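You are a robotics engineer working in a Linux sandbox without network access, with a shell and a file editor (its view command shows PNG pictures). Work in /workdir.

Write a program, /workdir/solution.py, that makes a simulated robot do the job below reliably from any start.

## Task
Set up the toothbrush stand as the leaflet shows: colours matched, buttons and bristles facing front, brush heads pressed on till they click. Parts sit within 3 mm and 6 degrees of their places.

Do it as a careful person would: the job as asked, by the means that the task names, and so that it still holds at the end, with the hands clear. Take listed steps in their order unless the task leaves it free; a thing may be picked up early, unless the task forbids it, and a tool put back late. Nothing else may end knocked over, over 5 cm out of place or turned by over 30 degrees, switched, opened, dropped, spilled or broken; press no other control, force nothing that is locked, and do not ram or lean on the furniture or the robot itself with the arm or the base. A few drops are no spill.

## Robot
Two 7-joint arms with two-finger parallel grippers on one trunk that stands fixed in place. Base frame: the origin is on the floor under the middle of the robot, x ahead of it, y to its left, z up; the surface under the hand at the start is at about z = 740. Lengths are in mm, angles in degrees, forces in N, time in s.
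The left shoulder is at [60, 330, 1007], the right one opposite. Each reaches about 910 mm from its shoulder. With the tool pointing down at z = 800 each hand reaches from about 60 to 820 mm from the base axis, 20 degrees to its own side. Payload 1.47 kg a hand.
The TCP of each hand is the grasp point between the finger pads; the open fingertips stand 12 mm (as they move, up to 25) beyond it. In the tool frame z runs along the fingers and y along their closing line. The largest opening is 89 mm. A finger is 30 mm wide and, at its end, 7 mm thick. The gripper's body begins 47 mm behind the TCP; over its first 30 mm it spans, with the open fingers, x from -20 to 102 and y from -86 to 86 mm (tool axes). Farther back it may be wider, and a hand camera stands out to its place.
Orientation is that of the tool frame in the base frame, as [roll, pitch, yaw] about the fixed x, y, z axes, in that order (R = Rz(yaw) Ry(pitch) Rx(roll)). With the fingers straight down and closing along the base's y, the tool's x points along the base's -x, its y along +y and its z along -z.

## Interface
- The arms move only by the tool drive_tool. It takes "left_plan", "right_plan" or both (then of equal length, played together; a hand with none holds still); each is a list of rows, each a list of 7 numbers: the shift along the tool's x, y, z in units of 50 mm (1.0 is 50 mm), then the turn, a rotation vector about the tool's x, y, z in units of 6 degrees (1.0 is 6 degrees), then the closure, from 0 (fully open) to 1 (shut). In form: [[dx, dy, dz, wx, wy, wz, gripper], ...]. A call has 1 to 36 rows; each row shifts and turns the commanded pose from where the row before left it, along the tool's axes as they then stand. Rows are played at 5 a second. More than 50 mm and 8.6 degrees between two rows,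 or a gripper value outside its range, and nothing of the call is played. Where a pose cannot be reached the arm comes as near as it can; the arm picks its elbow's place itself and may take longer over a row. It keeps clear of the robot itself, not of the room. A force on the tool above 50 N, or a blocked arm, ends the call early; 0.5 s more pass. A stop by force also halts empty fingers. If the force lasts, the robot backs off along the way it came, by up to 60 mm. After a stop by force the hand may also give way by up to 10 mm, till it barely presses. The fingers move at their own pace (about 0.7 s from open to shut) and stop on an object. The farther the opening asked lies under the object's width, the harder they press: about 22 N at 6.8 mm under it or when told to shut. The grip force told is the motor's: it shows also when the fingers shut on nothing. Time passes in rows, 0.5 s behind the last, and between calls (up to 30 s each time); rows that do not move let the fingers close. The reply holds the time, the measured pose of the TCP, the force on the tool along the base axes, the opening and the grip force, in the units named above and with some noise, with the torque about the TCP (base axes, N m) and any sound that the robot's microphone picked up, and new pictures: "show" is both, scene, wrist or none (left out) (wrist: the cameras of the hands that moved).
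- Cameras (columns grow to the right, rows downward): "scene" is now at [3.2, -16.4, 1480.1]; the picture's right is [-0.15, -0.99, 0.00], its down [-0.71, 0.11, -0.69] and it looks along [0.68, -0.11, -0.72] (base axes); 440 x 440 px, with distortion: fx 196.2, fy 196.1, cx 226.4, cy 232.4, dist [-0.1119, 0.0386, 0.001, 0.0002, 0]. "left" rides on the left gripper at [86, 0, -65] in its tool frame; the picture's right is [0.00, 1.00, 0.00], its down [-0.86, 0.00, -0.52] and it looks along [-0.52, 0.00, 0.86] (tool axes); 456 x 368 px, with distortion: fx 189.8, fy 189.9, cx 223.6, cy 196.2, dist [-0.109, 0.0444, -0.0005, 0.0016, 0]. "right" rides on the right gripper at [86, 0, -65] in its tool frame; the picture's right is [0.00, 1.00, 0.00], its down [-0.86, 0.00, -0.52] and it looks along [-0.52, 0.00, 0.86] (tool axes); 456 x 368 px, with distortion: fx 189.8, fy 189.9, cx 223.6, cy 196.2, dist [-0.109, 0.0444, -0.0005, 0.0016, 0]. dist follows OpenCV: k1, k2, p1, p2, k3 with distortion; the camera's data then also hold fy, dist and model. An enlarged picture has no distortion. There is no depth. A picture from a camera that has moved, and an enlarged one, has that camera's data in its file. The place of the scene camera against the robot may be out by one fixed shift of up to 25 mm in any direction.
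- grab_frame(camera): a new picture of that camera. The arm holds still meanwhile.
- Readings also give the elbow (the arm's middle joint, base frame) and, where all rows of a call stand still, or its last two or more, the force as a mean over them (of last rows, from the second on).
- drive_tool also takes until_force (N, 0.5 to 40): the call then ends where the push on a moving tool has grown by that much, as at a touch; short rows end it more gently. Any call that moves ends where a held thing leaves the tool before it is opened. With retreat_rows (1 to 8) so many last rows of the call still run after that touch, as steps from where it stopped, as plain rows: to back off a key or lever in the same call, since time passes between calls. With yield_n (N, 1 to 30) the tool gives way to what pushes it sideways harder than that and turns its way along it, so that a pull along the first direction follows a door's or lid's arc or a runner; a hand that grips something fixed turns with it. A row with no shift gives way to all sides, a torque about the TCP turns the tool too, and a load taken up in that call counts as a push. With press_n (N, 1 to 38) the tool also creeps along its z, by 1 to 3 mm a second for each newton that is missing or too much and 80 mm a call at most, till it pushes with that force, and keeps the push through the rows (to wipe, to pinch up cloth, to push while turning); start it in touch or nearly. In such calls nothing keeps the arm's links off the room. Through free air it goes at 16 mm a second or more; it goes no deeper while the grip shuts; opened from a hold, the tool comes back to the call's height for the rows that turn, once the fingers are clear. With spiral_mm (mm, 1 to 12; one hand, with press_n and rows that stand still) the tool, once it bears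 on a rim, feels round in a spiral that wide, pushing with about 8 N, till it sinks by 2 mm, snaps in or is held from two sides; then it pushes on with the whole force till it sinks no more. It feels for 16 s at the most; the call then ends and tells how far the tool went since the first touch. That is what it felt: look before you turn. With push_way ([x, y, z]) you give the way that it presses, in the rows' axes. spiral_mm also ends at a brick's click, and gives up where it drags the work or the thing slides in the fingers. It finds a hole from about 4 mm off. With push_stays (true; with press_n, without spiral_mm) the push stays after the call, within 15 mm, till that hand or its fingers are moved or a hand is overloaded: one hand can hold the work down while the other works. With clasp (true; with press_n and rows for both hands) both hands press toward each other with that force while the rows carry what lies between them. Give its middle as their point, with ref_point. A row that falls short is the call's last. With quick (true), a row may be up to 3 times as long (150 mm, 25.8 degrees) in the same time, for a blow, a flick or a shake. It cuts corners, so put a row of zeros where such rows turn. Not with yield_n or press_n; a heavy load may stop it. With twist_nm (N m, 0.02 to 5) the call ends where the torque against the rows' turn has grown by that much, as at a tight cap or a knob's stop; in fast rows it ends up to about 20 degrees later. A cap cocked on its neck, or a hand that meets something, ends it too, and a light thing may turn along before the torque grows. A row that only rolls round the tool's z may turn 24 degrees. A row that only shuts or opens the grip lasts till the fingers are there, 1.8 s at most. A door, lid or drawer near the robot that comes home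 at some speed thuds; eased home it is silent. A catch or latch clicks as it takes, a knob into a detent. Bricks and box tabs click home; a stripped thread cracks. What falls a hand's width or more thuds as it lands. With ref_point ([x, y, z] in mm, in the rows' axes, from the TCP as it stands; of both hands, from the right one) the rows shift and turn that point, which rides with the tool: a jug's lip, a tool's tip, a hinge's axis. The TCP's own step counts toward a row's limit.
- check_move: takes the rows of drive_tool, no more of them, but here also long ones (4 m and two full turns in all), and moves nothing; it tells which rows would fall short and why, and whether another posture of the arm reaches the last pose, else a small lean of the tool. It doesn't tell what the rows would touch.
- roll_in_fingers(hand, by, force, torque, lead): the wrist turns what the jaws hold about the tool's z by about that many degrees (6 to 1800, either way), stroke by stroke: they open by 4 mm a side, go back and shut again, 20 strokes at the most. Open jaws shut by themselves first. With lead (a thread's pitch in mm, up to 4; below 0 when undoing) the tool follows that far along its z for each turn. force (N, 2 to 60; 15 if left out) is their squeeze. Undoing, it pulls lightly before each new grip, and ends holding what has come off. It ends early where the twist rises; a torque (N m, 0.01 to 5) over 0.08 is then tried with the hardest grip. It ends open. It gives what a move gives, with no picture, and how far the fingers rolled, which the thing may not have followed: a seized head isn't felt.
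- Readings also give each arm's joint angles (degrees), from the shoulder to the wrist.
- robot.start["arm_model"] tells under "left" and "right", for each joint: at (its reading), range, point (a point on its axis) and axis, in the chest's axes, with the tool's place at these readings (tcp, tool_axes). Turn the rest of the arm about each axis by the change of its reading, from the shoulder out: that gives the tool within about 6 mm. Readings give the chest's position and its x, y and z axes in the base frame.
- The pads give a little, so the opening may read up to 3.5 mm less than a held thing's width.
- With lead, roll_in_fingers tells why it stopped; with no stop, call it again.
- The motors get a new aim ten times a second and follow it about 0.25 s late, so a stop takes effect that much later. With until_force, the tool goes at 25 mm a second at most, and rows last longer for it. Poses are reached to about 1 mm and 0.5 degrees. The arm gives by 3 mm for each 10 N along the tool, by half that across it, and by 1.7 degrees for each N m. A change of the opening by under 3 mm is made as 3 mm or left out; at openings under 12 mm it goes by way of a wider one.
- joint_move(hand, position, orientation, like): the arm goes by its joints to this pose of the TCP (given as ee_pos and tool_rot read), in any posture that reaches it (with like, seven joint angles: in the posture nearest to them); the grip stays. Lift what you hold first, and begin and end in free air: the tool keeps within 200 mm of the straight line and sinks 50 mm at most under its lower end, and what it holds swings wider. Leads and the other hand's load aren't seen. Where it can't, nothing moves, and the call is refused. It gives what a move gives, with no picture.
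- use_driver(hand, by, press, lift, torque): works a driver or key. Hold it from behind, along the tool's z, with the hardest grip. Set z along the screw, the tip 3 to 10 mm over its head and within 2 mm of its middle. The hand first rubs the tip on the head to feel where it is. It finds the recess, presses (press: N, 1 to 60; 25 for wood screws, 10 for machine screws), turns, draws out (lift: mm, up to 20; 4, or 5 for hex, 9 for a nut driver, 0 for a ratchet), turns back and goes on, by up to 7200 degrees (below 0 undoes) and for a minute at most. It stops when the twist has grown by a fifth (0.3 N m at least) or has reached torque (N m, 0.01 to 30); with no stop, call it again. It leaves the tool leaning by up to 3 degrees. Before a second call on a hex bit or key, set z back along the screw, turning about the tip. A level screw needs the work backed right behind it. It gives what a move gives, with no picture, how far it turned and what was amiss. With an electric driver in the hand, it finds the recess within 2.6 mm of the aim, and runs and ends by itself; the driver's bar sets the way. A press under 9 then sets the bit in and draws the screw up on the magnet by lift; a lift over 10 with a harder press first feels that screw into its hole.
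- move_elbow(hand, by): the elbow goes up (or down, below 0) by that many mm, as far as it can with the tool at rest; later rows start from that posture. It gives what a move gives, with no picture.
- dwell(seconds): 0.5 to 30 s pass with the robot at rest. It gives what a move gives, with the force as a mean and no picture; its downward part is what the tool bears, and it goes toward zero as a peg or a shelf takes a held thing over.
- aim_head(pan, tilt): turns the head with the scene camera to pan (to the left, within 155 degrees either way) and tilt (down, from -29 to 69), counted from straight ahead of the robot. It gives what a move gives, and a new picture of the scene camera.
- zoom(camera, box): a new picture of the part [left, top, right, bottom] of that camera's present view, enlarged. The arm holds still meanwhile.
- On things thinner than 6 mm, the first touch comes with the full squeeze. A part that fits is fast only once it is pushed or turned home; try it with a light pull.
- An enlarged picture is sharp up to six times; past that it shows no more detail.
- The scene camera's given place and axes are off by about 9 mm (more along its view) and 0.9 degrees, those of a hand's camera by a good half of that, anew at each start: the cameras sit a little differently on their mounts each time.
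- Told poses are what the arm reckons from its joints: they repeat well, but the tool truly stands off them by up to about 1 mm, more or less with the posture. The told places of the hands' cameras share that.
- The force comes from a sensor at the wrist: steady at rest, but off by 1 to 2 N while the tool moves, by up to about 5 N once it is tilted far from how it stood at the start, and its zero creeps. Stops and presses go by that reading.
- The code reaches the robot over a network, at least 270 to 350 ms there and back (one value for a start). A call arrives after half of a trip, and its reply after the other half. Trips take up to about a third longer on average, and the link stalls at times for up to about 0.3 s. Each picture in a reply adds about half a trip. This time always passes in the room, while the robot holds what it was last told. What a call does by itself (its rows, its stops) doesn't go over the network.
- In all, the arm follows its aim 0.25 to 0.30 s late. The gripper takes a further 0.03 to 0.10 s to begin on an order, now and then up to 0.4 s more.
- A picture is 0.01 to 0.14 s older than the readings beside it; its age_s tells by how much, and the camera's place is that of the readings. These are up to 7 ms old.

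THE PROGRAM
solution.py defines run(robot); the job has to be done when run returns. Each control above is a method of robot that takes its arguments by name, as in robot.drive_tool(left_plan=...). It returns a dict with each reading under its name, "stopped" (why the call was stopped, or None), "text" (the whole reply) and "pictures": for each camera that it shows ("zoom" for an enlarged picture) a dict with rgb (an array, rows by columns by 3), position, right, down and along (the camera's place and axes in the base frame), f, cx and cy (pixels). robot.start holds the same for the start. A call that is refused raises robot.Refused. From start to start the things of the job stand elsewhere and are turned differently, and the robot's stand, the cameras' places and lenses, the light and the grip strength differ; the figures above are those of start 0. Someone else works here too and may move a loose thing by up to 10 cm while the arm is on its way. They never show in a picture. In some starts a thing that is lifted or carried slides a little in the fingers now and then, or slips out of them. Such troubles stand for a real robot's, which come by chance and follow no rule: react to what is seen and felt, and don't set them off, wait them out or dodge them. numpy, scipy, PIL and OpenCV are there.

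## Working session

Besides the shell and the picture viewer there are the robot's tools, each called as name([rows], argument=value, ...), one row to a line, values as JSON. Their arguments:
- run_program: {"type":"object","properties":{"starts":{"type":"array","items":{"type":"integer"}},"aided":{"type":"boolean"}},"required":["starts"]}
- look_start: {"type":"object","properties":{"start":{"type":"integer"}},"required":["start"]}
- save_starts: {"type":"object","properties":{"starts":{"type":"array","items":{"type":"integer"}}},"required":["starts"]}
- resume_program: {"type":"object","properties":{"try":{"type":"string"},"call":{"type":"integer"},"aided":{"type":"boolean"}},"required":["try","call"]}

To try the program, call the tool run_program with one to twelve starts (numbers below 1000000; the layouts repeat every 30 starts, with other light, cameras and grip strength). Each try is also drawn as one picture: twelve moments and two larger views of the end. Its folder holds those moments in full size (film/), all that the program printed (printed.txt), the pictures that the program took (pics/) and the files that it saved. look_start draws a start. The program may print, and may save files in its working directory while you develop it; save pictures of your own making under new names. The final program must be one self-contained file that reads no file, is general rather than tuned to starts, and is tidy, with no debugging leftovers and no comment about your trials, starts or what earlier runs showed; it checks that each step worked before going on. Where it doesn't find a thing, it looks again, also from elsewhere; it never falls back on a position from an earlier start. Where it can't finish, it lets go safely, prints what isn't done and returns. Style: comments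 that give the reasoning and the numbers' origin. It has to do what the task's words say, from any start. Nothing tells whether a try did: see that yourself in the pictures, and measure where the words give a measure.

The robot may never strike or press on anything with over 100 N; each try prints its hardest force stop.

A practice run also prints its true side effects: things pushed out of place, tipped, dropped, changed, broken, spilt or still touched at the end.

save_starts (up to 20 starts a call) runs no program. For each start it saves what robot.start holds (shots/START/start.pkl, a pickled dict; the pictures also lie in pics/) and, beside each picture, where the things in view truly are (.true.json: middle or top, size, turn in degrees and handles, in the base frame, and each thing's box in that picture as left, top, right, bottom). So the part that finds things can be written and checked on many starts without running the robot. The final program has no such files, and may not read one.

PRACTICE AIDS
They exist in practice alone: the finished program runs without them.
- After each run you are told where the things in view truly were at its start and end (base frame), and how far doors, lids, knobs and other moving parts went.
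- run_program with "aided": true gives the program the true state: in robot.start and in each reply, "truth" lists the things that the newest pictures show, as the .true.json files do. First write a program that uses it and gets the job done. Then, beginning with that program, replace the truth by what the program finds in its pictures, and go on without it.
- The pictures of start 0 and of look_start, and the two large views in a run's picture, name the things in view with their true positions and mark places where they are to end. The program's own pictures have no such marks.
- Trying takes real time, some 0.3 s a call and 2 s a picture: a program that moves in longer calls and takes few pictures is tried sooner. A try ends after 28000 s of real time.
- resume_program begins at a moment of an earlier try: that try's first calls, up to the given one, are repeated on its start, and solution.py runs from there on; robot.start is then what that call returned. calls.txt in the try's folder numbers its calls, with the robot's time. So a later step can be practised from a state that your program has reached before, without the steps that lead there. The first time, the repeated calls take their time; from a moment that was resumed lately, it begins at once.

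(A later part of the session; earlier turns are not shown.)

View /workdir/runs/031_start54/film.png

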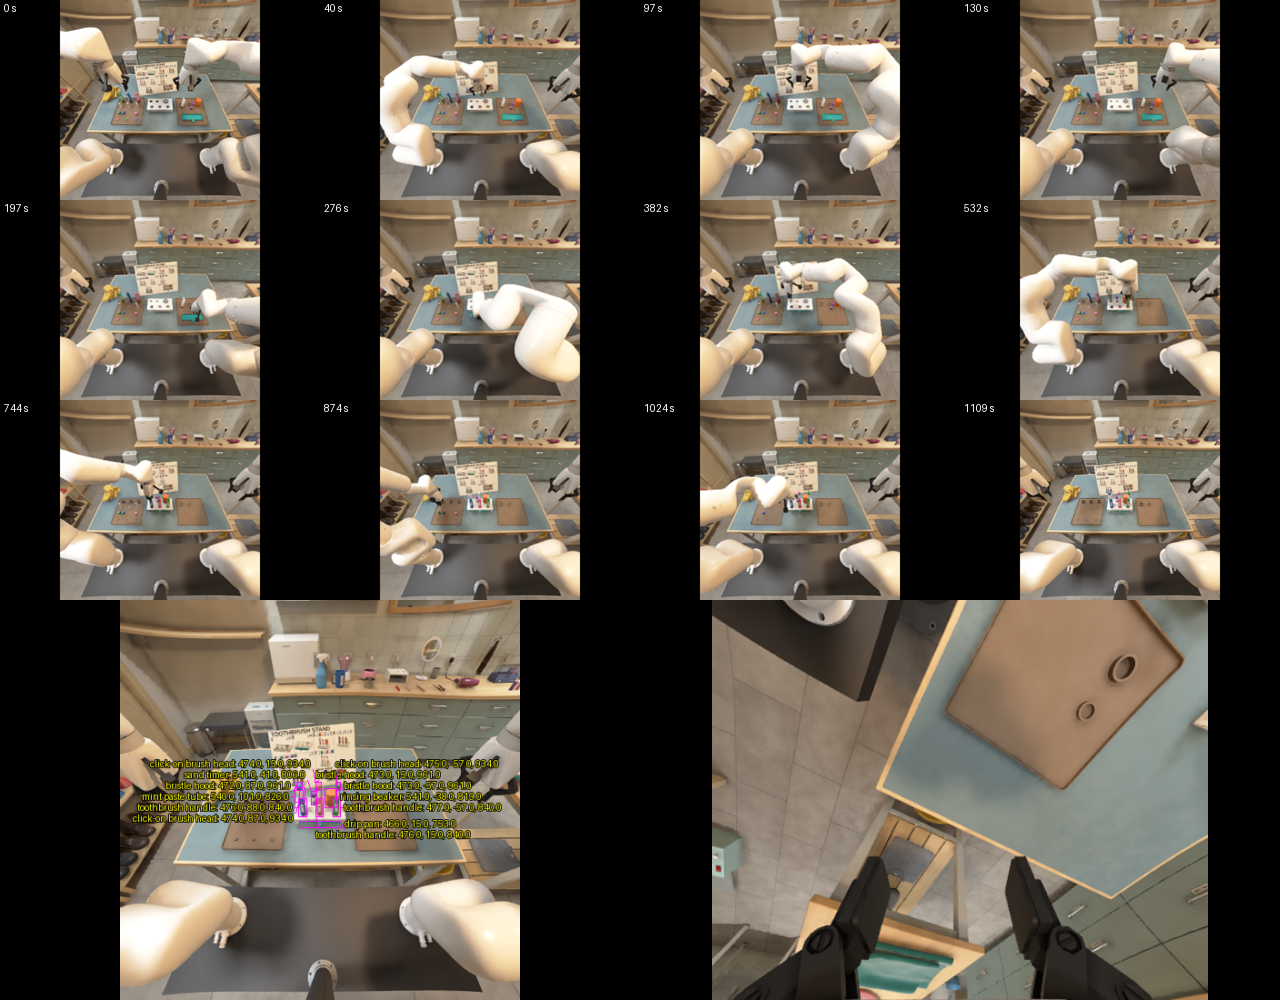

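```bash
cd /workdir; grep -n "install drip\|install paste" runs/031_start54/log.txt; awk '/install drip/{f=1} /install paste/{f=0} f' runs/031_start54/log.txt | cut -c1-210 | grep -v "^ *view" | head -150
```

```text
97:> install drip pan
296:> install paste tube
> install drip pan
  > at_home drip pan
  < at_home False off seat [ -90.45 -285.46   -1.67    0.      0.     -0.93] | off home [ -90.45 -285.46   -1.67    0.      0.     -0.93] 
  > plan drip pan
  < plan (right,[ -19.5    0.    27.5 -180.     0.     0. ],[445.59  13.76 746.3   -0.01  -0.    -0.05])  
  > approach right drip pan
    # 69 t 154.3 drive r 27  [ 335.1 -270.6  945.2] F [-0.1  0.   0. ] w 31.5  
    > all_in_place right
    < all_in_place True  
    # 72 t 157.5 drive r 6  [ 336.  -270.8  801.5] F [-0.2  0.3  0. ] w 31.5  
    > confirm drip pan
      fit [ 0.43  0.28 -0.28  0.   -0.   -0.01] 0.95
    < confirm True pose [ 355.31 -271.34  744.38   -0.      0.     -0.99] yaw -1.0 f0.95 mine-true [-0.7  -0.69  0.38] dyaw 0.0 tilt 0 
    > ground drip pan
    < ground None pose [ 355.19 -271.32  744.03   -0.     -0.     -0.99] yaw -1.0 f0.95 mine-true [-0.82 -0.67  0.03] dyaw 0.0 tilt 0 
  < approach True  
  > pick right drip pan
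    # 75 t 159.7 drive r 1  [ 335.9 -269.4  797.5] F [-0.1  0.   0. ] w 31.5  
    # 76 t 162.0 drive r 7 {'until_force': 4} [ 335.7 -269.4  772.1] F [-0.2 -0.1 -0.1] w 31.5  
    # 77 t 163.6 drive r 2  [ 335.8 -269.4  772.3] F [-0.3 -0.1  0. ] w 18.0  
  < pick None held [ 19.35  -0.02  27.81 180.    -0.1    0.31] 
  # 79 t 165.5 drive r 19  [ 336.6 -235.8  807.4] F [-0.3  0.1  0. ] w 0.0 stopped in row 4 (right hand): the held thing left the tool 
  PRINT drip pan: the held thing left the tool
  > recover
    # 80 t 167.1 drive r 2  [ 336.7 -235.8  807.4] F [-0.3  0.1  0. ] w 15.9  
    # 81 t 169.9 drive r 10  [ 336.8 -235.2  945.1] F [-0.2  0.2 -0.1] w 15.9  
  > find drip pan
    > survey -90.00 -251.11 0
      # 83 t 175.8 drive r 23  [ 371.1 -230.8 1014.3] F [-0.3  0.  -0.2] w 15.9  
      # 86 t 180.7 drive r 14  [ 390.6 -221.4 1014.9] F [-0.2  0.   0. ] w 15.9  
      # 89 t 185.3 drive r 14  [ 400.8 -240.9 1014.6] F [-0.1  0.2 -0.1] w 15.9  
      > confirm paste tube
        fit [ 0.07  0.24  0.18 -0.    0.01  0.84] 0.98
      < confirm True pose [ 497.57 -195.97  745.01   -0.01    0.    112.32] yaw 112.3 f0.98 mine-true [-0.43 -0.96  1.51] dyaw 0.3 tilt 0 
      > confirm sand timer
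        fit [ 0.49 -0.83 -0.67  0.    0.   -0.  ] 0.73
      < confirm True pose [ 475.69 -279.27  742.62    0.      0.     -0.  ] yaw -0.0 f0.73 mine-true [-0.31 -1.27 -1.38] dyaw -148.0 tilt 0 
      > confirm beaker
        fit [-0.19  0.36  0.59 -0.   -0.   -0.  ] 0.99
      < confirm True pose [ 524.91 -344.2   744.21   -0.01    0.      0.  ] yaw 0.0 f0.99 mine-true [-1.08 -1.2  -0.29] dyaw 1.0 tilt 0 
      > seek drip pan
      < seek None pose [ 351.71 -271.85  744.35   -0.     -0.     -1.18] yaw -1.2 f0.82 mine-true [-1.29 -1.26  0.35] dyaw -0.2 tilt 0 cpu 3.1
    < survey None  cpu 3.6
  < find None  cpu 3.6
  > close_look drip pan
    # 92 t 197.1 drive r 29  [ 386.7 -276.5  843.5] F [-0.2 -0.1 -0.3] w 15.9  
    # 95 t 205.8 drive r 34  [ 372.3 -257.2  843.2] F [ 0.   0.  -0.1] w 15.9  
    # 98 t 210.7 drive r 14  [ 358.7 -270.4  843. ] F [-0.3  0.5  0. ] w 15.9  
    > seek drip pan
    < seek None pose [ 352.38 -271.82  744.04   -0.      0.01   -1.18] yaw -1.2 f0.90 mine-true [-0.62 -1.23  0.03] dyaw -0.2 tilt 0 cpu 3.7
    > seek drip pan
    < seek None pose [ 352.38 -271.82  744.04   -0.      0.01   -1.18] yaw -1.2 f0.90 mine-true [-0.62 -1.23  0.03] dyaw -0.2 tilt 0 
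    > seek drip pan
    < seek None pose [ 352.38 -271.82  744.04   -0.      0.01   -1.18] yaw -1.2 f0.90 mine-true [-0.62 -1.23  0.03] dyaw -0.2 tilt 0 cpu 6.1
    > confirm drip pan
      fit [-0.    0.01  0.02 -0.    0.01 -0.  ] 0.90
    < confirm True pose [ 352.37 -271.81  744.06   -0.      0.02   -1.18] yaw -1.2 f0.90 mine-true [-0.63 -1.22  0.05] dyaw -0.2 tilt 0 
  < close_look None  cpu 10.3
  > at_home drip pan
  < at_home False off seat [ -92.95 -285.65   -2.27    0.      0.02   -1.13] | off home [ -92.95 -285.65   -2.27    0.      0.02   -1.13] 
  > plan drip pan
  < plan (right,[-19.5   0.   27.5 180.   -0.   -0. ],[445.59  13.76 746.3   -0.01  -0.    -0.05])  
  > approach right drip pan
    # 102 t 224.2 drive r 6  [ 333.1 -269.7  945.9] F [ 0.   0.4 -0.1] w 32.1  
    > all_in_place right
    < all_in_place True  
    # 105 t 227.3 drive r 6  [ 333.  -270.5  801.7] F [-0.2  0.2  0.2] w 32.1  
    > confirm drip pan
      fit [-0.07  0.06  0.03  0.   -0.   -0.05] 0.95
    < confirm True pose [ 352.31 -271.75  744.09   -0.      0.02   -1.23] yaw -1.2 f0.95 mine-true [-0.69 -1.18  0.08] dyaw -0.2 tilt 0 
    > ground drip pan
    < ground None pose [ 352.29 -271.74  744.03   -0.      0.01   -1.23] yaw -1.2 f0.95 mine-true [-0.71 -1.18  0.02] dyaw -0.2 tilt 0 
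  < approach True  
  > pick right drip pan
    # 108 t 229.5 drive r 1  [ 332.3 -270.   796.7] F [-0.2  0.1 -0.1] w 32.1  
    # 109 t 231.9 drive r 7 {'until_force': 4} [ 332.7 -270.   771.7] F [-0.4  0.3 -0.1] w 32.1  
    # 110 t 233.6 drive r 2  [ 332.8 -270.   772.1] F [0.  0.1 0. ] w 18.0  
  < pick None held [ 19.45   0.03  27.31 179.69  -0.04   0.18] 
  # 112 t 238.9 drive r 19  [349.4  14.5 774.2] F [-0.2  0.3 -0.7] w 18.0  
  > insert right drip pan
    > aim_at_seat right drip pan
      > in_hand right
        fit [-0.41 -0.04 -0.66 -0.07 -1.23 -0.  ] 0.96
      < in_hand True held [ 19.04   0.08  27.97 179.61  -0.04  -1.75] mine-true [-1.61 -0.53  0.45] dyaw 0.1 tilt 0 
      fit [ 0.12  0.04  0.   -0.    0.    0.  ] 0.00
    < aim_at_seat [ 427.1    13.68  774.63 -179.62    0.12    1.75]  
    # 114 t 240.8 drive r 2  [354.7  15.2 775.7] F [-0.2  0.3 -0.5] w 18.0  
    # 115 t 241.8 drive r 1  [358.   15.2 775.2] F [-0.3  0.3 -0.6] w 18.0  
    # 116 t 242.9 drive r 1  [361.6  15.  775.2] F [-0.4  0.4 -0.7] w 18.0  
    > push_home right drip pan
      # 117 t 245.2 drive r 36 {'until_force': 4.0} [364.1  15.4 774.8] F [-1.   0.4 -0.6] w 18.0 stopped in row 7  
      # 118 t 246.8 drive r 36 {'until_force': 4.0} [364.1  15.3 775.3] F [-1.2  0.2 -0.5] w 18.0 stopped in row 3  
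      # 119 t 248.1 drive r 2  [351.6  14.6 775.5] F [-0.1  0.2 -0.6] w 18.0  
    < push_home False  
    > aim_at_seat right drip pan
      > in_hand right
        fit [-0.31 -0.01 -0.69 -0.01 -1.18  0.  ] 0.95
      < in_hand True held [ 19.13   0.05  27.99 179.67  -0.05  -1.66] mine-true [-1.74 -0.57  0.16] dyaw -0.0 tilt 1 
      fit [ 0.04  0.47  0.   -0.   -0.    0.02] 0.05
    < aim_at_seat [ 426.98   13.68  774.64 -179.68    0.13    1.66]  
    # 121 t 249.9 drive r 1  [354.5  14.7 774.9] F [-0.3  0.5 -0.7] w 18.0  
    # 122 t 251.0 drive r 1  [357.6  15.5 774.9] F [-0.3  0.4 -0.7] w 18.0  
    # 123 t 252.1 drive r 1  [361.2  16.  775.6] F [-0.5  0.1 -0.7] w 18.0  
    > push_home right drip pan
      # 124 t 254.5 drive r 36 {'until_force': 4.0} [364.1  14.5 774.8] F [-0.9  0.1 -0.5] w 18.0 stopped in row 7  
      # 125 t 256.2 drive r 36 {'until_force': 4.0} [364.2  14.7 774.3] F [-1.1  0.2 -0.8] w 18.0 stopped in row 4  
      # 126 t 257.5 drive r 2  [350.7  14.5 774.9] F [ 0.   0.4 -0.6] w 18.0  
    < push_home False  
    # 127 t 258.6 drive r 1  [355.3  15.5 776.9] F [-0.2  0.3 -0.8] w 18.0  
    # 128 t 259.7 drive r 1  [358.5  15.6 776.7] F [-0.2  0.4 -0.6] w 18.0  
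    # 129 t 260.9 drive r 1  [360.1  15.8 776.5] F [-0.4  0.3 -0.7] w 18.0  
    > push_home right drip pan
      # 130 t 263.4 drive r 36 {'until_force': 4.0} [364.7  15.5 776.8] F [-0.4  0.2 -0.3] w 18.0 stopped in row 8  
      # 131 t 265.9 drive r 36 {'until_force': 4.0} [369.1  15.6 776.3] F [-0.4  0.6 -0.6] w 18.0 stopped in row 8  
      # 132 t 267.4 drive r 36 {'until_force': 4.0} [369.   15.5 776.1] F [-0.5  0.3 -0.8] w 18.0 stopped in row 4  
      # 133 t 268.9 drive r 3  [350.6  15.2 775.9] F [-0.2  0.2 -0.5] w 18.0  
    < push_home False  
    # 134 t 270.0 drive r 1  [354.8  14.7 774.2] F [-0.2  0.1 -1. ] w 18.0  
    # 135 t 271.1 drive r 1  [358.   14.5 775. ] F [-0.2  0.3 -0.7] w 18.0  
    # 136 t 272.2 drive r 1  [360.9  15.  774.7] F [-0.2  0.2 -0.6] w 18.0  
    > push_home right drip pan
      # 137 t 274.5 drive r 36 {'until_force': 4.0} [364.3  15.2 773.9] F [-1.   0.6 -0.5] w 18.0 stopped in row 7  
      # 138 t 276.1 drive r 36 {'until_force': 4.0} [364.1  14.9 774.4] F [-0.9  0.3 -0.9] w 18.0 stopped in row 4  
      # 139 t 277.4 drive r 2  [351.4  14.9 774.4] F [-0.3  0.3 -0.6] w 18.0  
    < push_home False  
    # 140 t 278.5 drive r 1  [354.7  14.1 775.6] F [-0.2  0.4 -0.8] w 18.0  
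    # 141 t 279.6 drive r 1  [357.6  14.2 775.4] F [-0.3  0.4 -0.7] w 18.0  
    # 142 t 280.7 drive r 1  [361.4  14.3 776.1] F [-0.2  0.6 -0.7] w 18.0  
    > push_home right drip pan
      # 143 t 283.1 drive r 36 {'until_force': 4.0} [364.4  14.9 775.5] F [-1.1  0.7 -0.5] w 18.0 stopped in row 7  
      # 144 t 284.6 drive r 36 {'until_force': 4.0} [364.2  14.5 775.5] F [-0.7  0.5 -0.6] w 18.0 stopped in row 3  
      # 145 t 285.9 drive r 2  [351.6  14.6 775.5] F [-0.1  0.5 -0.8] w 18.0  
    < push_home False  
    > aim_at_seat right drip pan
      > in_hand right
        fit [-0.49 -0.02 -0.59 -0.04 -1.12 -0.03] 0.95
      < in_hand True held [ 18.96   0.06  27.89 179.65   0.    -1.57] mine-true [-1.71 -0.38  0.4 ] dyaw 0.0 tilt 1 
      fit [ 0.06  0.61  0.   -0.   -0.    0.02] 0.06
    < aim_at_seat [ 427.12   13.67  774.52 -179.66    0.08    1.57]  
    # 147 t 287.7 drive r 1  [354.8  13.9 775.4] F [-0.2  0.3 -0.9] w 18.0  
    # 148 t 288.9 drive r 1  [358.   13.9 775.2] F [-0.5  0.5 -0.9] w 18.0  
    # 149 t 290.0 drive r 1  [361.1  13.9 774.9] F [-0.3  0.6 -0.8] w 18.0  
    > push_home right drip pan
      # 150 t 292.4 drive r 36 {'until_force': 4.0} [364.2  13.8 774.7] F [-0.8  0.6 -0.6] w 18.0 stopped in row 7  
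      # 151 t 293.9 drive r 36 {'until_force': 4.0} [364.2  13.8 775. ] F [-0.7  0.6 -0.8] w 18.0 stopped in row 3  
      # 152 t 295.2 drive r 2  [351.4  14.  775.1] F [-0.5  0.5 -0.9] w 18.0  
    < push_home False  
    # 153 t 296.3 drive r 1  [354.7  13.9 776.7] F [-0.4  0.5 -0.7] w 18.0  
    # 154 t 297.4 drive r 1  [357.7  14.9 776.3] F [-0.3  0.4 -0.9] w 18.0  
    # 155 t 298.7 drive r 1  [361.1  14.2 776.3] F [-0.4  0.3 -0.6] w 18.0  
```

```bash
cd /workdir; sed -n 245,296p runs/031_start54/log.txt | cut -c1-210 | grep -v "^ *view"; for s in 48 52 53; do echo == $s; awk '/install drip/{f=1} /install paste/{f=0} f' runs/031_start$s/log.txt | cut -c1-190 | grep -v "^ *view" | awk '/> insert/{g=1} g'; done
```

```text
        fit [-0.49 -0.02 -0.59 -0.04 -1.12 -0.03] 0.95
      < in_hand True held [ 18.96   0.06  27.89 179.65   0.    -1.57] mine-true [-1.71 -0.38  0.4 ] dyaw 0.0 tilt 1 
      fit [ 0.06  0.61  0.   -0.   -0.    0.02] 0.06
    < aim_at_seat [ 427.12   13.67  774.52 -179.66    0.08    1.57]  
    # 147 t 287.7 drive r 1  [354.8  13.9 775.4] F [-0.2  0.3 -0.9] w 18.0  
    # 148 t 288.9 drive r 1  [358.   13.9 775.2] F [-0.5  0.5 -0.9] w 18.0  
    # 149 t 290.0 drive r 1  [361.1  13.9 774.9] F [-0.3  0.6 -0.8] w 18.0  
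    > push_home right drip pan
      # 150 t 292.4 drive r 36 {'until_force': 4.0} [364.2  13.8 774.7] F [-0.8  0.6 -0.6] w 18.0 stopped in row 7  
      # 151 t 293.9 drive r 36 {'until_force': 4.0} [364.2  13.8 775. ] F [-0.7  0.6 -0.8] w 18.0 stopped in row 3  
      # 152 t 295.2 drive r 2  [351.4  14.  775.1] F [-0.5  0.5 -0.9] w 18.0  
    < push_home False  
    # 153 t 296.3 drive r 1  [354.7  13.9 776.7] F [-0.4  0.5 -0.7] w 18.0  
    # 154 t 297.4 drive r 1  [357.7  14.9 776.3] F [-0.3  0.4 -0.9] w 18.0  
    # 155 t 298.7 drive r 1  [361.1  14.2 776.3] F [-0.4  0.3 -0.6] w 18.0  
    > push_home right drip pan
      # 156 t 301.8 drive r 36 {'until_force': 4.0} [368.6  14.3 776.1] F [-0.6  1.  -0.6] w 18.0 stopped in row 11  
      # 157 t 303.4 drive r 36 {'until_force': 4.0} [369.1  14.8 776. ] F [-2.   2.1 -0.4] w 18.0 stopped in row 4  
      # 158 t 304.9 drive r 3  [351.4  13.6 777. ] F [ 0.   0.5 -0.5] w 18.0  
    < push_home False  
    # 159 t 306.0 drive r 1  [354.7  14.  774.2] F [-0.3  0.5 -1.1] w 18.0  
    # 160 t 307.2 drive r 1  [358.   13.6 773.8] F [-0.6  0.6 -0.6] w 18.0  
    # 161 t 308.4 drive r 1  [361.5  14.2 774.7] F [ 0.   0.3 -0.4] w 18.0  
    > push_home right drip pan
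      # 162 t 310.8 drive r 36 {'until_force': 4.0} [364.5  13.9 774.5] F [-1.3  0.6 -0.3] w 18.0 stopped in row 7  
      # 163 t 312.3 drive r 36 {'until_force': 4.0} [364.5  13.8 774. ] F [-1.1  0.6 -0.5] w 18.0 stopped in row 3  
      # 164 t 313.6 drive r 2  [351.3  13.8 774.7] F [-0.5  0.3 -0.6] w 18.0  
    < push_home False  
    # 165 t 314.7 drive r 1  [354.9  15.9 775.7] F [-0.4  0.5 -0.5] w 18.0  
    # 166 t 315.8 drive r 1  [358.2  15.9 776.9] F [-0.6  0.6 -0.6] w 18.0  
    # 167 t 316.9 drive r 1  [360.8  16.  775.5] F [-0.5  0.6 -0.6] w 18.0  
    > push_home right drip pan
      # 168 t 325.0 drive r 36 {'until_force': 4.0} [396.7  16.  775.7] F [-0.4  0.5  1.1] w 18.0  
      # 169 t 332.2 drive r 32 {'until_force': 4.0} [426.3  15.4 775.1] F [-0.8  0.4  0.6] w 18.0 stopped in row 31  
    < push_home True  
  > release right
    # 170 t 333.6 drive r 2  [426.4  15.4 774.2] F [-0.5  0.3  0.1] w 32.1  
    # 171 t 334.9 drive r 2  [425.9  15.5 804.1] F [-0.5  0.4  0. ] w 32.1  
    > look_at_stand right
      > straighten right
        # 172 t 340.1 drive r 21  [ 352.  -449.8 1079.7] F [-0.4  0.4  0. ] w 32.1  
        # 173 t 341.9 joint r 0  [ 350.2 -450.1 1080.6] F [-0.5  0.4  0.1] w 32.1  
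      # 175 t 346.3 drive r 15  [438.6  26.6 905.3] F [-1.  -0.2 -0.3] w 32.1  
    < look_at_stand v34 [475.96  13.73 781.    -0.01  -0.     0.05] 
    > confirm drip pan
      fit [ 0.88  0.18 -0.05 -0.   -0.   -0.07] 0.89
    < confirm True pose [445.97  13.88 746.25  -0.01  -0.    -0.02] yaw -0.0 f0.89 mine-true [-0.03 -1.12  0.25] dyaw -0.0 tilt 0 
  > at_home drip pan
  < at_home True off seat [ 0.01  0.18 -0.05 -0.   -0.   -0.07] | off home [ 0.01  0.18 -0.05 -0.   -0.   -0.07] 
< install True  cpu 15.7
> install paste tube
== 48
  > insert right drip pan
    > aim_at_seat right drip pan
      > in_hand right
        fit [ 0.01  0.09  0.61  0.1  -0.22 -0.1 ] 0.96
      < in_hand True held [  18.97   -0.2    27.47 -179.89    0.36    0.19] mine-true [-1.15 -1.62  0.08] dyaw 0.6 tilt 0 
      fit [ 0.1  -0.52 -0.    0.    0.   -0.02] 0.06
    < aim_at_seat [376.27 -85.48 773.82 179.9   -0.39  -0.19]  
    # 81 t 171.8 drive r 1  [304.4 -84.1 775.2] F [-0.3  0.5 -0.7] w 18.0  
    # 82 t 172.9 drive r 1  [307.6 -83.9 774.8] F [ 0.1 -0.1 -0.6] w 18.0  
    # 83 t 174.1 drive r 1  [310.6 -84.5 774.5] F [ 0.   0.4 -0.3] w 18.0  
    > push_home right drip pan
      # 84 t 176.5 drive r 36 {'until_force': 4.0} [314.4 -84.  774.3] F [-1.3  0.3 -0.5] w 18.0 stopped in row 7  
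      # 85 t 178.4 drive r 36 {'until_force': 4.0} [314.7 -83.8 774.6] F [-0.8  0.3 -0.4] w 18.0 stopped in row 5  
      # 86 t 179.7 drive r 2  [300.1 -84.4 774.2] F [ 0.1  0.  -0.7] w 18.0  
    < push_home False  
    > aim_at_seat right drip pan
      > in_hand right
        fit [ 0.11  0.08  0.85  0.14  0.08 -0.1 ] 0.94
      < in_hand True held [  19.07   -0.19   27.23 -179.85    0.35   -0.29] mine-true [-0.92 -0.6   0.35] dyaw -0.0 tilt 1 
      fit [ 0.15 -0.28  0.    0.    0.   -0.01] 0.04
    < aim_at_seat [376.03 -85.46 773.47 179.85  -0.38   0.29]  
    # 88 t 181.5 drive r 1  [304.3 -83.6 773.7] F [ 0.   0.3 -0.1] w 18.0  
    # 89 t 182.7 drive r 1  [307.4 -83.7 774.9] F [ 0.   0.3 -0.4] w 18.0  
    # 90 t 183.9 drive r 1  [310.6 -84.6 773.7] F [ 0.4  0.3 -0.6] w 18.0  
    > push_home right drip pan
      # 91 t 186.4 drive r 36 {'until_force': 4.0} [314.3 -84.5 773.7] F [-1.1  0.7 -0.1] w 18.0 stopped in row 8  
      # 92 t 188.2 drive r 36 {'until_force': 4.0} [314.7 -84.  772.7] F [-0.2  0.2 -0.1] w 18.0 stopped in row 4  
      # 93 t 189.5 drive r 2  [300.3 -83.9 773. ] F [ 0.2  0.  -0.7] w 18.0  
    < push_home False  
    # 94 t 190.8 drive r 1  [304.6 -83.6 776.3] F [-0.2  0.4 -0.3] w 18.0  
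    # 95 t 191.9 drive r 1  [306.7 -84.4 775.6] F [-0.4  0.1  0. ] w 18.0  
    # 96 t 193.1 drive r 1  [310.  -83.9 775.1] F [ 0.1  0.3 -0.3] w 18.0  
    > push_home right drip pan
      # 97 t 201.3 drive r 36 {'until_force': 4.0} [346.  -84.6 774.8] F [ 0.1  0.4 -0.5] w 18.0  
      # 98 t 208.9 drive r 32 {'until_force': 4.0} [376.8 -84.5 774.8] F [ 0.5  0.  -0.6] w 18.0 stopped in row 32  
    < push_home True  
  > release right
    # 99 t 210.5 drive r 2  [376.5 -84.3 774.9] F [0.4 0.1 0. ] w 31.9  
    # 100 t 211.8 drive r 2  [376.9 -84.7 804.4] F [-0.3  0.3  0.1] w 31.9  
    > look_at_stand right
      > straighten right
        # 101 t 217.0 drive r 21  [ 350.1 -449.4 1081.2] F [ 0.2  0.1 -0.1] w 31.9  
        # 102 t 218.5 joint r 0  [ 350.2 -449.7 1080.2] F [0.6 0.3 0.1] w 31.9  
      # 104 t 222.6 drive r 13  [388.1 -72.5 909. ] F [ 0.1 -0.3  0.4] w 31.9  
    < look_at_stand v25 [424.89 -85.33 781.     0.     0.    -0.09] 
    > confirm drip pan
      fit [-0.86  0.64 -0.1  -0.   -0.   -0.07] 0.88
    < confirm True pose [394.94 -84.64 746.2    0.     0.    -0.16] yaw -0.2 f0.88 mine-true [-1.06  0.3   0.2 ] dyaw -0.2 tilt 0 
  > at_home drip pan
  < at_home True off seat [ 0.05  0.64 -0.1  -0.   -0.   -0.07] | off home [ 0.05  0.64 -0.1  -0.   -0.   -0.07] 
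< install True  cpu 1.1
== 52
  > insert right drip pan
    > aim_at_seat right drip pan
      > in_hand right
        fit [-0.79 -0.14 -0.96 -0.22  0.   -0.05] 0.91
      < in_hand True held [ 18.99   0.16  29.16 179.68   0.11   0.16] mine-true [-2.09  0.81 -1.33] dyaw -0.1 tilt 0 
      fit [-0.5  -0.2  -0.    0.   -0.   -0.01] 0.05
    < aim_at_seat [ 426.42   16.55  775.43 -179.68   -0.02   -0.16]  
    # 81 t 174.6 drive r 1  [355.9  15.4 776.4] F [-0.2  0.  -0.7] w 18.0  
    # 82 t 175.9 drive r 1  [359.   16.1 776.3] F [ 0.   0.5 -0.4] w 18.0  
    # 83 t 177.1 drive r 1  [361.2  16.2 777. ] F [ 0.   0.1 -0.7] w 18.0  
    > push_home right drip pan
      # 84 t 179.9 drive r 36 {'until_force': 4.0} [367.7  15.9 776.5] F [-0.5 -0.2 -0.7] w 18.0 stopped in row 10  
      # 85 t 181.5 drive r 36 {'until_force': 4.0} [367.7  16.  776.1] F [-0.6  0.1 -0.7] w 18.0 stopped in row 3  
      # 86 t 182.9 drive r 2  [352.   15.5 776.9] F [-0.1  0.3 -0.5] w 18.0  
    < push_home False  
    > aim_at_seat right drip pan
      > in_hand right
        fit [-0.59  0.07 -0.57  0.12 -1.16  0.04] 0.95
      < in_hand True held [  19.19   -0.05   28.77 -179.96    0.04    1.68] mine-true [-1.78  0.69 -0.24] dyaw -0.1 tilt 0 
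      fit [-0.54 -0.32 -0.    0.   -0.   -0.01] 0.12
    < aim_at_seat [426.82  16.55 775.42 179.96  -0.13  -1.68]  
    # 88 t 184.7 drive r 1  [356.6  15.6 776.3] F [ 0.3  0.2 -0.5] w 18.0  
    # 89 t 186.0 drive r 1  [358.8  15.2 775.8] F [ 0.   0.1 -0.9] w 18.0  
    # 90 t 187.1 drive r 1  [362.5  16.  775.6] F [-0.4  0.2 -0.7] w 18.0  
    > push_home right drip pan
      # 91 t 189.5 drive r 36 {'until_force': 4.0} [364.7  16.1 775.9] F [-0.5  0.2 -0.8] w 18.0 stopped in row 7  
      # 92 t 191.3 drive r 36 {'until_force': 4.0} [364.7  16.2 775.6] F [-0.8  0.3 -0.3] w 18.0 stopped in row 4  
      # 93 t 192.7 drive r 2  [351.9  16.2 776.1] F [ 0.2  0.1 -0.4] w 18.0  
    < push_home False  
    # 94 t 193.8 drive r 1  [356.   15.3 777.9] F [-0.1  0.1 -1.1] w 18.0  
    # 95 t 195.0 drive r 1  [358.7  15.9 777.2] F [ 0.1  0.3 -1.2] w 18.0  
    # 96 t 196.2 drive r 1  [362.3  15.  777.1] F [ 0.   0.1 -1.1] w 18.0  
    > push_home right drip pan
      # 97 t 204.4 drive r 36 {'until_force': 4.0} [398.6  14.8 777.1] F [-0.2  0.   0. ] w 18.0  
      # 98 t 211.5 drive r 31 {'until_force': 4.0} [426.5  14.1 776.6] F [-0.2 -0.3  0.3] w 18.0 stopped in row 31  
      # 99 t 213.3 drive r 4 {'until_force': 4.0} [426.5  15.9 776.3] F [-0.4  0.1 -0.1] w 18.0 stopped in row 4  
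    < push_home True  
  > release right
    # 100 t 214.9 drive r 2  [426.8  15.7 776.4] F [ 0.3 -0.2  0.1] w 32.4  
    # 101 t 216.3 drive r 2  [426.6  15.6 803.5] F [ 0.1  0.4 -0.1] w 32.0  
    > look_at_stand right
      > straighten right
        # 102 t 221.7 drive r 21  [ 349.5 -451.1 1081.9] F [-0.1  0.  -0.1] w 32.0  
        # 103 t 223.4 joint r 0  [ 349.8 -450.1 1079.6] F [-0.1  0.4 -0.5] w 32.0  
      # 105 t 228.7 drive r 15  [439.4  27.5 910.6] F [0.1 0.  0.1] w 32.0  
    < look_at_stand v25 [475.87  17.04 781.     0.    -0.    -0.16] 
    > confirm drip pan
      fit [ 1.7   0.78 -0.1  -0.   -0.   -0.12] 0.95
    < confirm True pose [445.66  17.91 746.2   -0.    -0.    -0.28] yaw -0.3 f0.95 mine-true [-0.34  1.81  0.2 ] dyaw -0.3 tilt 0 
  > at_home drip pan
  < at_home True off seat [-0.21  0.78 -0.1  -0.   -0.   -0.12] | off home [-0.21  0.78 -0.1  -0.   -0.   -0.12] 
< install True  cpu 1.1
== 53
  > insert right drip pan
    > aim_at_seat right drip pan
      > in_hand right
        fit [ 0.41 -0.05  0.32 -0.1  -0.   -0.11] 0.97
      < in_hand True held [ 19.87   0.06  27.13 179.9    0.22  -0.01] mine-true [2.49 0.07 0.93] dyaw 0.1 tilt 0 
      fit [-0. -0. -0. -0.  0. -0.] 0.00
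    < aim_at_seat [ 428.39   14.72  773.44 -179.9    -0.4     0.01]  
    # 81 t 162.6 drive r 1  [353.6  15.4 774.8] F [-0.1  0.  -0.5] w 18.0  
    # 82 t 163.6 drive r 1  [356.1  15.1 774.4] F [-0.1 -0.3 -0.6] w 18.0  
    # 83 t 164.7 drive r 1  [359.6  16.  773.9] F [ 0.5  0.  -0.3] w 18.0  
    > push_home right drip pan
      # 84 t 167.1 drive r 36 {'until_force': 4.0} [363.1  15.9 773.3] F [-0.8  0.1 -0.7] w 18.0 stopped in row 8  
      # 85 t 168.8 drive r 36 {'until_force': 4.0} [363.1  16.  773.2] F [-0.8  0.3 -0.3] w 18.0 stopped in row 4  
      # 86 t 170.0 drive r 2  [348.9  15.3 773.6] F [ 0.2  0.2 -0.6] w 18.0  
    < push_home False  
    > aim_at_seat right drip pan
      > in_hand right
        fit [ 0.22 -0.06  0.5  -0.13  0.21 -0.05] 0.97
      < in_hand True held [ 19.68   0.07  26.96 179.86   0.12   0.32] mine-true [2.17 0.07 0.33] dyaw 0.1 tilt 0 
      fit [-0. -0. -0. -0.  0. -0.] 0.00
    < aim_at_seat [ 428.48   14.74  773.19 -179.87   -0.31   -0.32]  
    # 88 t 171.5 drive r 1  [353.9  15.8 773.7] F [ 0.   0.  -0.8] w 18.0  
    # 89 t 172.6 drive r 1  [356.5  15.  773.2] F [ 0.1  0.3 -0.6] w 18.0  
    # 90 t 173.6 drive r 1  [359.1  15.  774.1] F [ 0.   0.  -0.5] w 18.0  
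    > push_home right drip pan
      # 91 t 176.1 drive r 36 {'until_force': 4.0} [363.7  14.6 772.9] F [-0.3  0.1 -0.6] w 18.0 stopped in row 8  
      # 92 t 177.5 drive r 36 {'until_force': 4.0} [363.5  14.6 773.3] F [-0.6  0.  -0.6] w 18.0 stopped in row 3  
      # 93 t 178.7 drive r 2  [349.2  14.  772.9] F [ 0.1  0.2 -0.7] w 18.0  
    < push_home False  
    # 94 t 179.7 drive r 1  [353.7  15.5 775.3] F [ 0.   0.1 -0.7] w 18.0  
    # 95 t 180.8 drive r 1  [355.8  15.5 774.7] F [ 0.   0.1 -0.7] w 18.0  
    # 96 t 181.8 drive r 1  [358.9  15.6 774.5] F [ 0.1  0.2 -1. ] w 18.0  
    > push_home right drip pan
      # 97 t 189.8 drive r 36 {'until_force': 4.0} [395.4  14.9 774.6] F [-0.1  0.2 -0.7] w 18.0  
      # 98 t 197.3 drive r 32 {'until_force': 4.0} [425.3  15.1 774.2] F [-0.9  0.1 -0.1] w 18.0 stopped in row 32  
    < push_home True  
  > release right
    # 99 t 198.7 drive r 2  [425.3  15.1 774.2] F [-0.4 -0.1 -0.1] w 32.0  
    # 100 t 199.9 drive r 2  [425.1  15.1 805.1] F [ 0.   0.  -0.4] w 32.0  
    > look_at_stand right
      > straighten right
        # 101 t 205.0 drive r 21  [ 345.4 -449.3 1081.6] F [ 0.   0.2 -0.2] w 32.0  
        # 102 t 206.6 joint r 0  [ 349.9 -450.2 1079.7] F [-0.2  0.  -0.3] w 32.0  
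      # 104 t 210.8 drive r 15  [437.6  30.7 910.5] F [-0.1  0.1  0.2] w 32.0  
    < look_at_stand v25 [478.33  14.8  781.    -0.    -0.     0.11] 
    > confirm drip pan
      fit [ 0.16 -0.06 -0.01 -0.   -0.   -0.  ] 0.73
    < confirm True pose [448.5   14.68 746.29  -0.    -0.     0.11] yaw 0.1 f0.73 mine-true [ 2.5  -0.28  0.29] dyaw 0.1 tilt 0 
  > at_home drip pan
  < at_home True off seat [ 0.17 -0.06 -0.01 -0.   -0.   -0.  ] | off home [ 0.17 -0.06 -0.01 -0.   -0.   -0.  ] 
< install True  cpu 1.4
```

```bash
cd /workdir; cat src/c_arm.py; grep -n "def pan_shape" -A14 src/b_shapes.py; grep -n "def stand_top" -A22 src/b_shapes.py
```

```text
# ---------------------------------------------------------------- arms

FULL_OPENING = 88.7
FOLDED = 115.0                                       # the wrist comes little nearer to the shoulder
DROPPED = "the held thing left the tool"             # in the robot's own words
SLID = "it has slid in the fingers"
CAMERA_PLACE = (86.0, 0.0, -65.0)                    # in the tool frame, as specified


def finger_reach(opening):
    """How far the fingertips stand beyond the TCP: they swing on 55 mm links, from the
    specified 12 mm when open to 25 mm at an opening of 18 mm."""
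    return np.sqrt(55.0 ** 2 - (opening / 2 - 9.0) ** 2) - 30.0


def finger_pieces(opening):
    """Both fingers: 30 mm wide, 7 mm thick at the tip and 14 mm from just behind it."""
    inner, tip = opening / 2, finger_reach(opening)
    section = [(inner, tip), (inner + 7, tip), (inner + 14, tip - 9), (inner + 14, -47), (inner, -47)]
    return [Piece(None, [(x, side * y, z) for x in (-15, 15) for y, z in section]) for side in (-1, 1)]


# The rest of the hand, as the other hand's camera shows it: palm, camera, the box across
# from it, and wrist.
HAND = [Piece(None, [(i * x, j * y, z) for i in (-1, 1) for j in (-1, 1)
                     for x, y, z in ((20, 52, -47), (38, 55, -160))]),
        box(None, (70, 112), (-18, 18), (-105, -60)), box(None, (30, 85), (-8, 8), (-130, -85)),
        box(None, (-61, -30), (-19, 19), (-127, -73)), lathe(None, (-160, 42), (-220, 75), (-320, 85))]


@functools.lru_cache
def hand_pieces(opening):
    """The whole hand, with the links that swing out from the knuckles as it opens."""
    knuckle, elbow = finger_reach(opening) - 38, 54 + 0.37 * opening
    section = [(opening / 2 + 14, knuckle), (elbow, knuckle - 27), (elbow, -78), (opening / 2, -78)]
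    links = [Piece(None, [(x, side * y, z) for x in (-15, 15) for y, z in section]) for side in (-1, 1)]
    return finger_pieces(opening) + links + HAND


class Arm:
    def __init__(self, robot, side):
        self.robot, self.side = robot, side
        self.sign = 1 if side == "left" else -1
        self.shoulder = np.array([60.0, 330.0 * self.sign, 1007.0])
        self.park = shift(350, 450 * self.sign, 1080) @ facing(60 * self.sign)
        self.lens = robot.start["pictures"][side]
        self.mount = np.eye(4)        # the true camera in the frame of the told one
        self.bias = np.eye(4)         # corrects this arm's reckoning so that both arms agree
        self.centring = np.eye(4)     # from the told TCP to the fingers' middle, as the camera has it
        self.offset = np.zeros(3)     # from the told TCP to where the camera's told place puts it
        self.white = np.array([1.08, 1.0, 0.92])     # how the camera renders white; at first a usual cast
        self.closure = 0.0
        self.load = self.held = None  # the part in the fingers and its pose in the tool frame
        self.taken = None             # that pose when it was taken
        self.gripped = 0.0            # the opening then
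        self.sag = 0.0                # how far it may have slid down since
        self.heard = ""
        self.read(robot.start)
        self.aim = self.tool.copy()   # our estimate of the commanded pose

    def read(self, reply):
        self.tool = shift(*reply[self.side + "_ee_pos"])
        angles = reply[self.side + "_tool_rot"]
        self.tool[:3, :3] = Rotation.from_euler("xyz", angles, degrees=True).as_matrix()
        self.tool = shift(*self.offset) @ self.bias @ self.tool @ self.centring
        self.opening = reply[self.side + "_gripper_width"]
        self.joints = np.array(reply[self.side + "_joint angles"])

    def stretch(self, pose):
        """Shoulder-to-wrist distance that a tool pose needs at least. By the arm model the
        wrist lies 247 mm behind the TCP and 76 mm off its axis; 649 mm is a straight arm."""
        x, y, z = carry(inverse(pose), self.shoulder)
        return np.hypot(np.hypot(x, y) - 76, z + 247)

    def roll(self, pose):
        """The camera's angle about the tool's axis, counted from the shoulder's side. The
        last joint cannot take the camera under the forearm, which is at 0 and 360; a
        lowered elbow gives some room below 0."""
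        x, y, _ = carry(inverse(pose), self.shoulder)
        return (self.sign * np.degrees(np.arctan2(y, x)) + 25) % 360 - 25

    def strain(self, pose):
        """Zero for a pose well within reach, rising toward the limits, and inf beyond."""
        stretch, roll = self.stretch(pose), self.roll(pose)
        if not FOLDED < stretch < 628 or not -22 < roll < 325:
            return np.inf
        cramped = ramp(stretch, 240, FOLDED + 40) + 4 * ramp(stretch, FOLDED + 40, FOLDED)
        twisted = 2 * ramp(abs(roll - 160), 130, 165) + 4 * ramp(roll, -5, -22)
        return 5 * ramp(stretch, 580, 628) ** 2 + cramped + twisted

    def path(self, start, goal, step):
        """Poses along a straight line, turning the way round that the last joint allows."""
        spin = wrap(yaw_of(goal) - yaw_of(start))
        rest = rotation_of(inverse(turn(z=spin) @ start) @ goal)

        def at(share, spin):
            point = start[:3, 3] + share * (goal[:3, 3] - start[:3, 3])
            return placed_at(turn(z=share * spin) @ start @ turn(*share * rest), point)

        if abs(spin) > 25:
            rolls = np.unwrap([self.roll(at(s, spin)) for s in np.linspace(0, 1, 13)], period=360)
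            spin += 360 * self.sign * round((self.roll(goal) - rolls[-1]) / 360)
        length = norm(goal[:3, 3] - start[:3, 3])
        count = int(np.ceil(max(length / step, (abs(spin) + norm(rest)) / 8, 1)))
        return [at(k / count, spin) for k in range(1, count + 1)]

    def rows(self, poses, start):
        rows = []
        for pose in poses:
            change = self.centring @ inverse(start) @ pose @ inverse(self.centring)
            rows.append([*change[:3, 3] / 50, *rotation_of(change) / 6, self.closure])
            start = pose
        return [[float(value) for value in row] for row in rows]

    def drive(self, rows, **options):
        reply = self.robot.drive_tool(**{self.side + "_plan": rows}, **options)
        self.read(reply)
        self.heard += "".join(line for line in reply["text"].split("\n") if "heard" in line)
        if self.load and self.opening < self.gripped - 4:
            return DROPPED if self.opening < 1 else SLID
        return reply["stopped"]

    def poses(self, goals, step):
        poses = [self.aim]
        for goal in goals:
            poses += self.path(poses[-1], goal, step)
        return poses

    def can_follow(self, *goals):
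        poses = self.poses(goals, 40.0)
        poses = poses[::-(len(poses) // 35 + 1)][::-1]
        reply = self.robot.check_move(**{self.side + "_plan": self.rows(poses, self.aim)})
        return "fall short" not in reply["text"]

    def move(self, *goals, step=40.0, trust=0.4, **options):
        """Goes through the goals at so many mm a row and returns why it was stopped, if it
        was. The arm settles up to 1 mm off its command, differently each time, so only the
        share `trust` of a miss is taken into our estimate of the command."""
        poses = self.poses(goals, step)
        for first in range(0, len(poses) - 1, 36):
            stopped = self.drive(self.rows(poses[first + 1:first + 37], poses[first]), **options)
            if stopped:
                self.aim = self.tool.copy()
                return stopped
        miss = inverse(poses[-1]) @ self.tool
        if norm(miss[:3, 3]) > 8 or norm(rotation_of(miss)) > 5:
            self.aim = self.tool.copy()
            return "the arm fell short"
        self.aim = poses[-1] @ shift(*trust * miss[:3, 3]) @ turn(*min(trust, 0.3) * rotation_of(miss))
        return None

    def straighten(self):
        """At the parking place, takes the posture with the elbow up and the last joint on
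        the side of its limit that roll() assumes. The arm's own choice drifts from it."""
        angles = Rotation.from_matrix(self.park[:3, :3]).as_euler("xyz", degrees=True)
        self.read(self.robot.joint_move(hand=self.side, position=self.park[:3, 3].tolist(),
                                        orientation=angles.tolist(), like=[5, -38, -22, 130, -12, 85, -130]))
        self.aim = self.tool.copy()

    def grip(self, opening):
        self.closure = float(np.clip(1 - opening / FULL_OPENING, 0, 1))
        self.drive([[0.0] * 6 + [self.closure]] * 2)

    def centre(self):
        """Calibration leaves the camera up to 1.5 mm off, more than a hood has room for, so the
        tool frame is moved to where the camera sees the middle between the pads."""
        self.grip(16)
        half, tip = self.opening / 2, finger_reach(self.opening)
        view = self.look(carry(self.tool, [(15, 0, tip), (-15, 0, tip - 15)]), half + 3)
        view.fingers = []
        pads = [box("dark", (-14, 14), (side * half, side * 60), (-30, tip - 1)) for side in (-1, 1)]
        pose, _ = fit(pads, self.tool, [view], (2, 2, 2, 0.01, 0.01, 0.01), 3, about=self.tool)
        step = shift(y=(inverse(self.tool) @ pose)[1, 3])
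        self.centring, self.tool, self.aim = self.centring @ step, self.tool @ step, self.aim @ step

    def look(self, points=None, margin=0.0):
        """An enlarged picture of the points with a margin in mm, or of the whole field."""
        lens = self.lens
        size = np.array(lens["rgb"].shape[1::-1], float)
        low, high = np.zeros(2), size
        if points is not None:
            camera = self.tool @ shift(*CAMERA_PLACE) @ turn(y=-31.2) @ turn(z=90) @ self.mount
            seen = carry(inverse(camera), points)
            depth = np.maximum(seen[:, 2:], 30)
            flat = np.vstack([(seen[:, :2] - margin) / depth, (seen[:, :2] + margin) / depth])
            flat = np.clip(flat, -1.4, 1.4)
            square = (flat ** 2).sum(1, keepdims=True)
            bent = flat * (1 + lens["dist"][0] * square + lens["dist"][1] * square ** 2)
            pixels = bent * lens["f"] + [lens["cx"], lens["cy"]]
            # Past six times, an enlargement shows no more detail.
            half = np.clip(np.ptp(pixels, axis=0) / 2, size / 12, size / 2)
            middle = np.clip((pixels.min(0) + pixels.max(0)) / 2, half, size - half)
            low, high = np.maximum(middle - half, 0), np.minimum(middle + half, size)
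        picture = self.robot.zoom(camera=self.side, box=[float(v) for v in (*low, *high)])["pictures"]["zoom"]
        # The told TCP and the camera's told place disagree by up to 2 mm. All that is seen hangs
        # on the camera, so the TCP is moved to suit it. Part of a miss is the arm's settling.
        miss = carry(self.bias, picture["position"]) - carry(self.tool @ inverse(self.centring), CAMERA_PLACE)
        self.offset += miss / 2
        self.tool, self.aim = shift(*miss) @ self.tool, shift(*miss / 2) @ self.aim
        return View(picture, self)

80:def pan_shape():
81-    """Its body, the front rim that could else pass for the foot of the dark wall, and its tab."""
82-    return [box("teal", (0, 62), (-95, 95), (0, 12.5), 0.6), box("any", (0.3, 0.31), (-94.7, 94.7), (12.29, 12.31)),
83-            box("teal", (-22, 1), (-9, 9), (0, 14), 1.2)]
84-
85-
86-def tube_shape():
87-    ovals = [oval(*section) for section in ((18, 14.2, 13.7), (32, 14, 15.2), (55, 12, 16.5), (80, 8.2, 18),
88-                                            (102, 3.6, 19.4), (125, 1, 20.5))]
89-    body = [Piece("pale", np.vstack(part)) for part in (ovals[:4], ovals[3:5], ovals[4:])]
90-    return body + [lathe("red", (0, 13.6), (18, 13.6))]
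91-
92-
93-def timer_shape():
94-    return [lathe("purple", (66, 11.9), (84.5, 11.9), (86, 10.4)),
62:def stand_top():
63-    """What is seen on the stand, as wafers laid on one another. The origin is the mouth of
64-    the pink hole."""
65-    pieces = [box("pale", (-30, 98), (-115, 115), (-0.1, 0))]
66-    for colour, y in HANDLE_HOLES.items():
67-        pieces += [lathe(colour, (0, 18.6), (0.02, 18.6), y=y),
68-                   lathe("pale", (0, 15.6), (0.04, 15.6), y=y)]
69-    for (x, y), r in ((TUBE_HOLE, 14.25), (TIMER_HOLE, 12.35)):
70-        pieces.append(lathe("any", (0, r), (0.02, r), x=x, y=y))
71-    return pieces + [lathe(None, (0, 23.5), (9, 23.5), x=BOSS[0], y=BOSS[1])]
72-
73-
74-PLAIN_SPOTS = [(30, -95, 0), (30, 95, 0), (32, 0, 0), (85, 55, 0), (-20, -36, 0)]       # white, on its top
75-STAND_BODY = box(None, (-30, 98), (-115, 115), (TABLE - STAND_TOP, -0.2))
76-# The leaflet leans back by 30 degrees, on a prop. The origin is the middle of its foot.
77-LEAFLET = Piece("pale", [(x, y, z) for y in (-212.5, 212.5) for x, z in ((0, 0), (150, 260), (200, 0))])
78-
79-
80-def pan_shape():
81-    """Its body, the front rim that could else pass for the foot of the dark wall, and its tab."""
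82-    return [box("teal", (0, 62), (-95, 95), (0, 12.5), 0.6), box("any", (0.3, 0.31), (-94.7, 94.7), (12.29, 12.31)),
83-            box("teal", (-22, 1), (-9, 9), (0, 14), 1.2)]
84-
```

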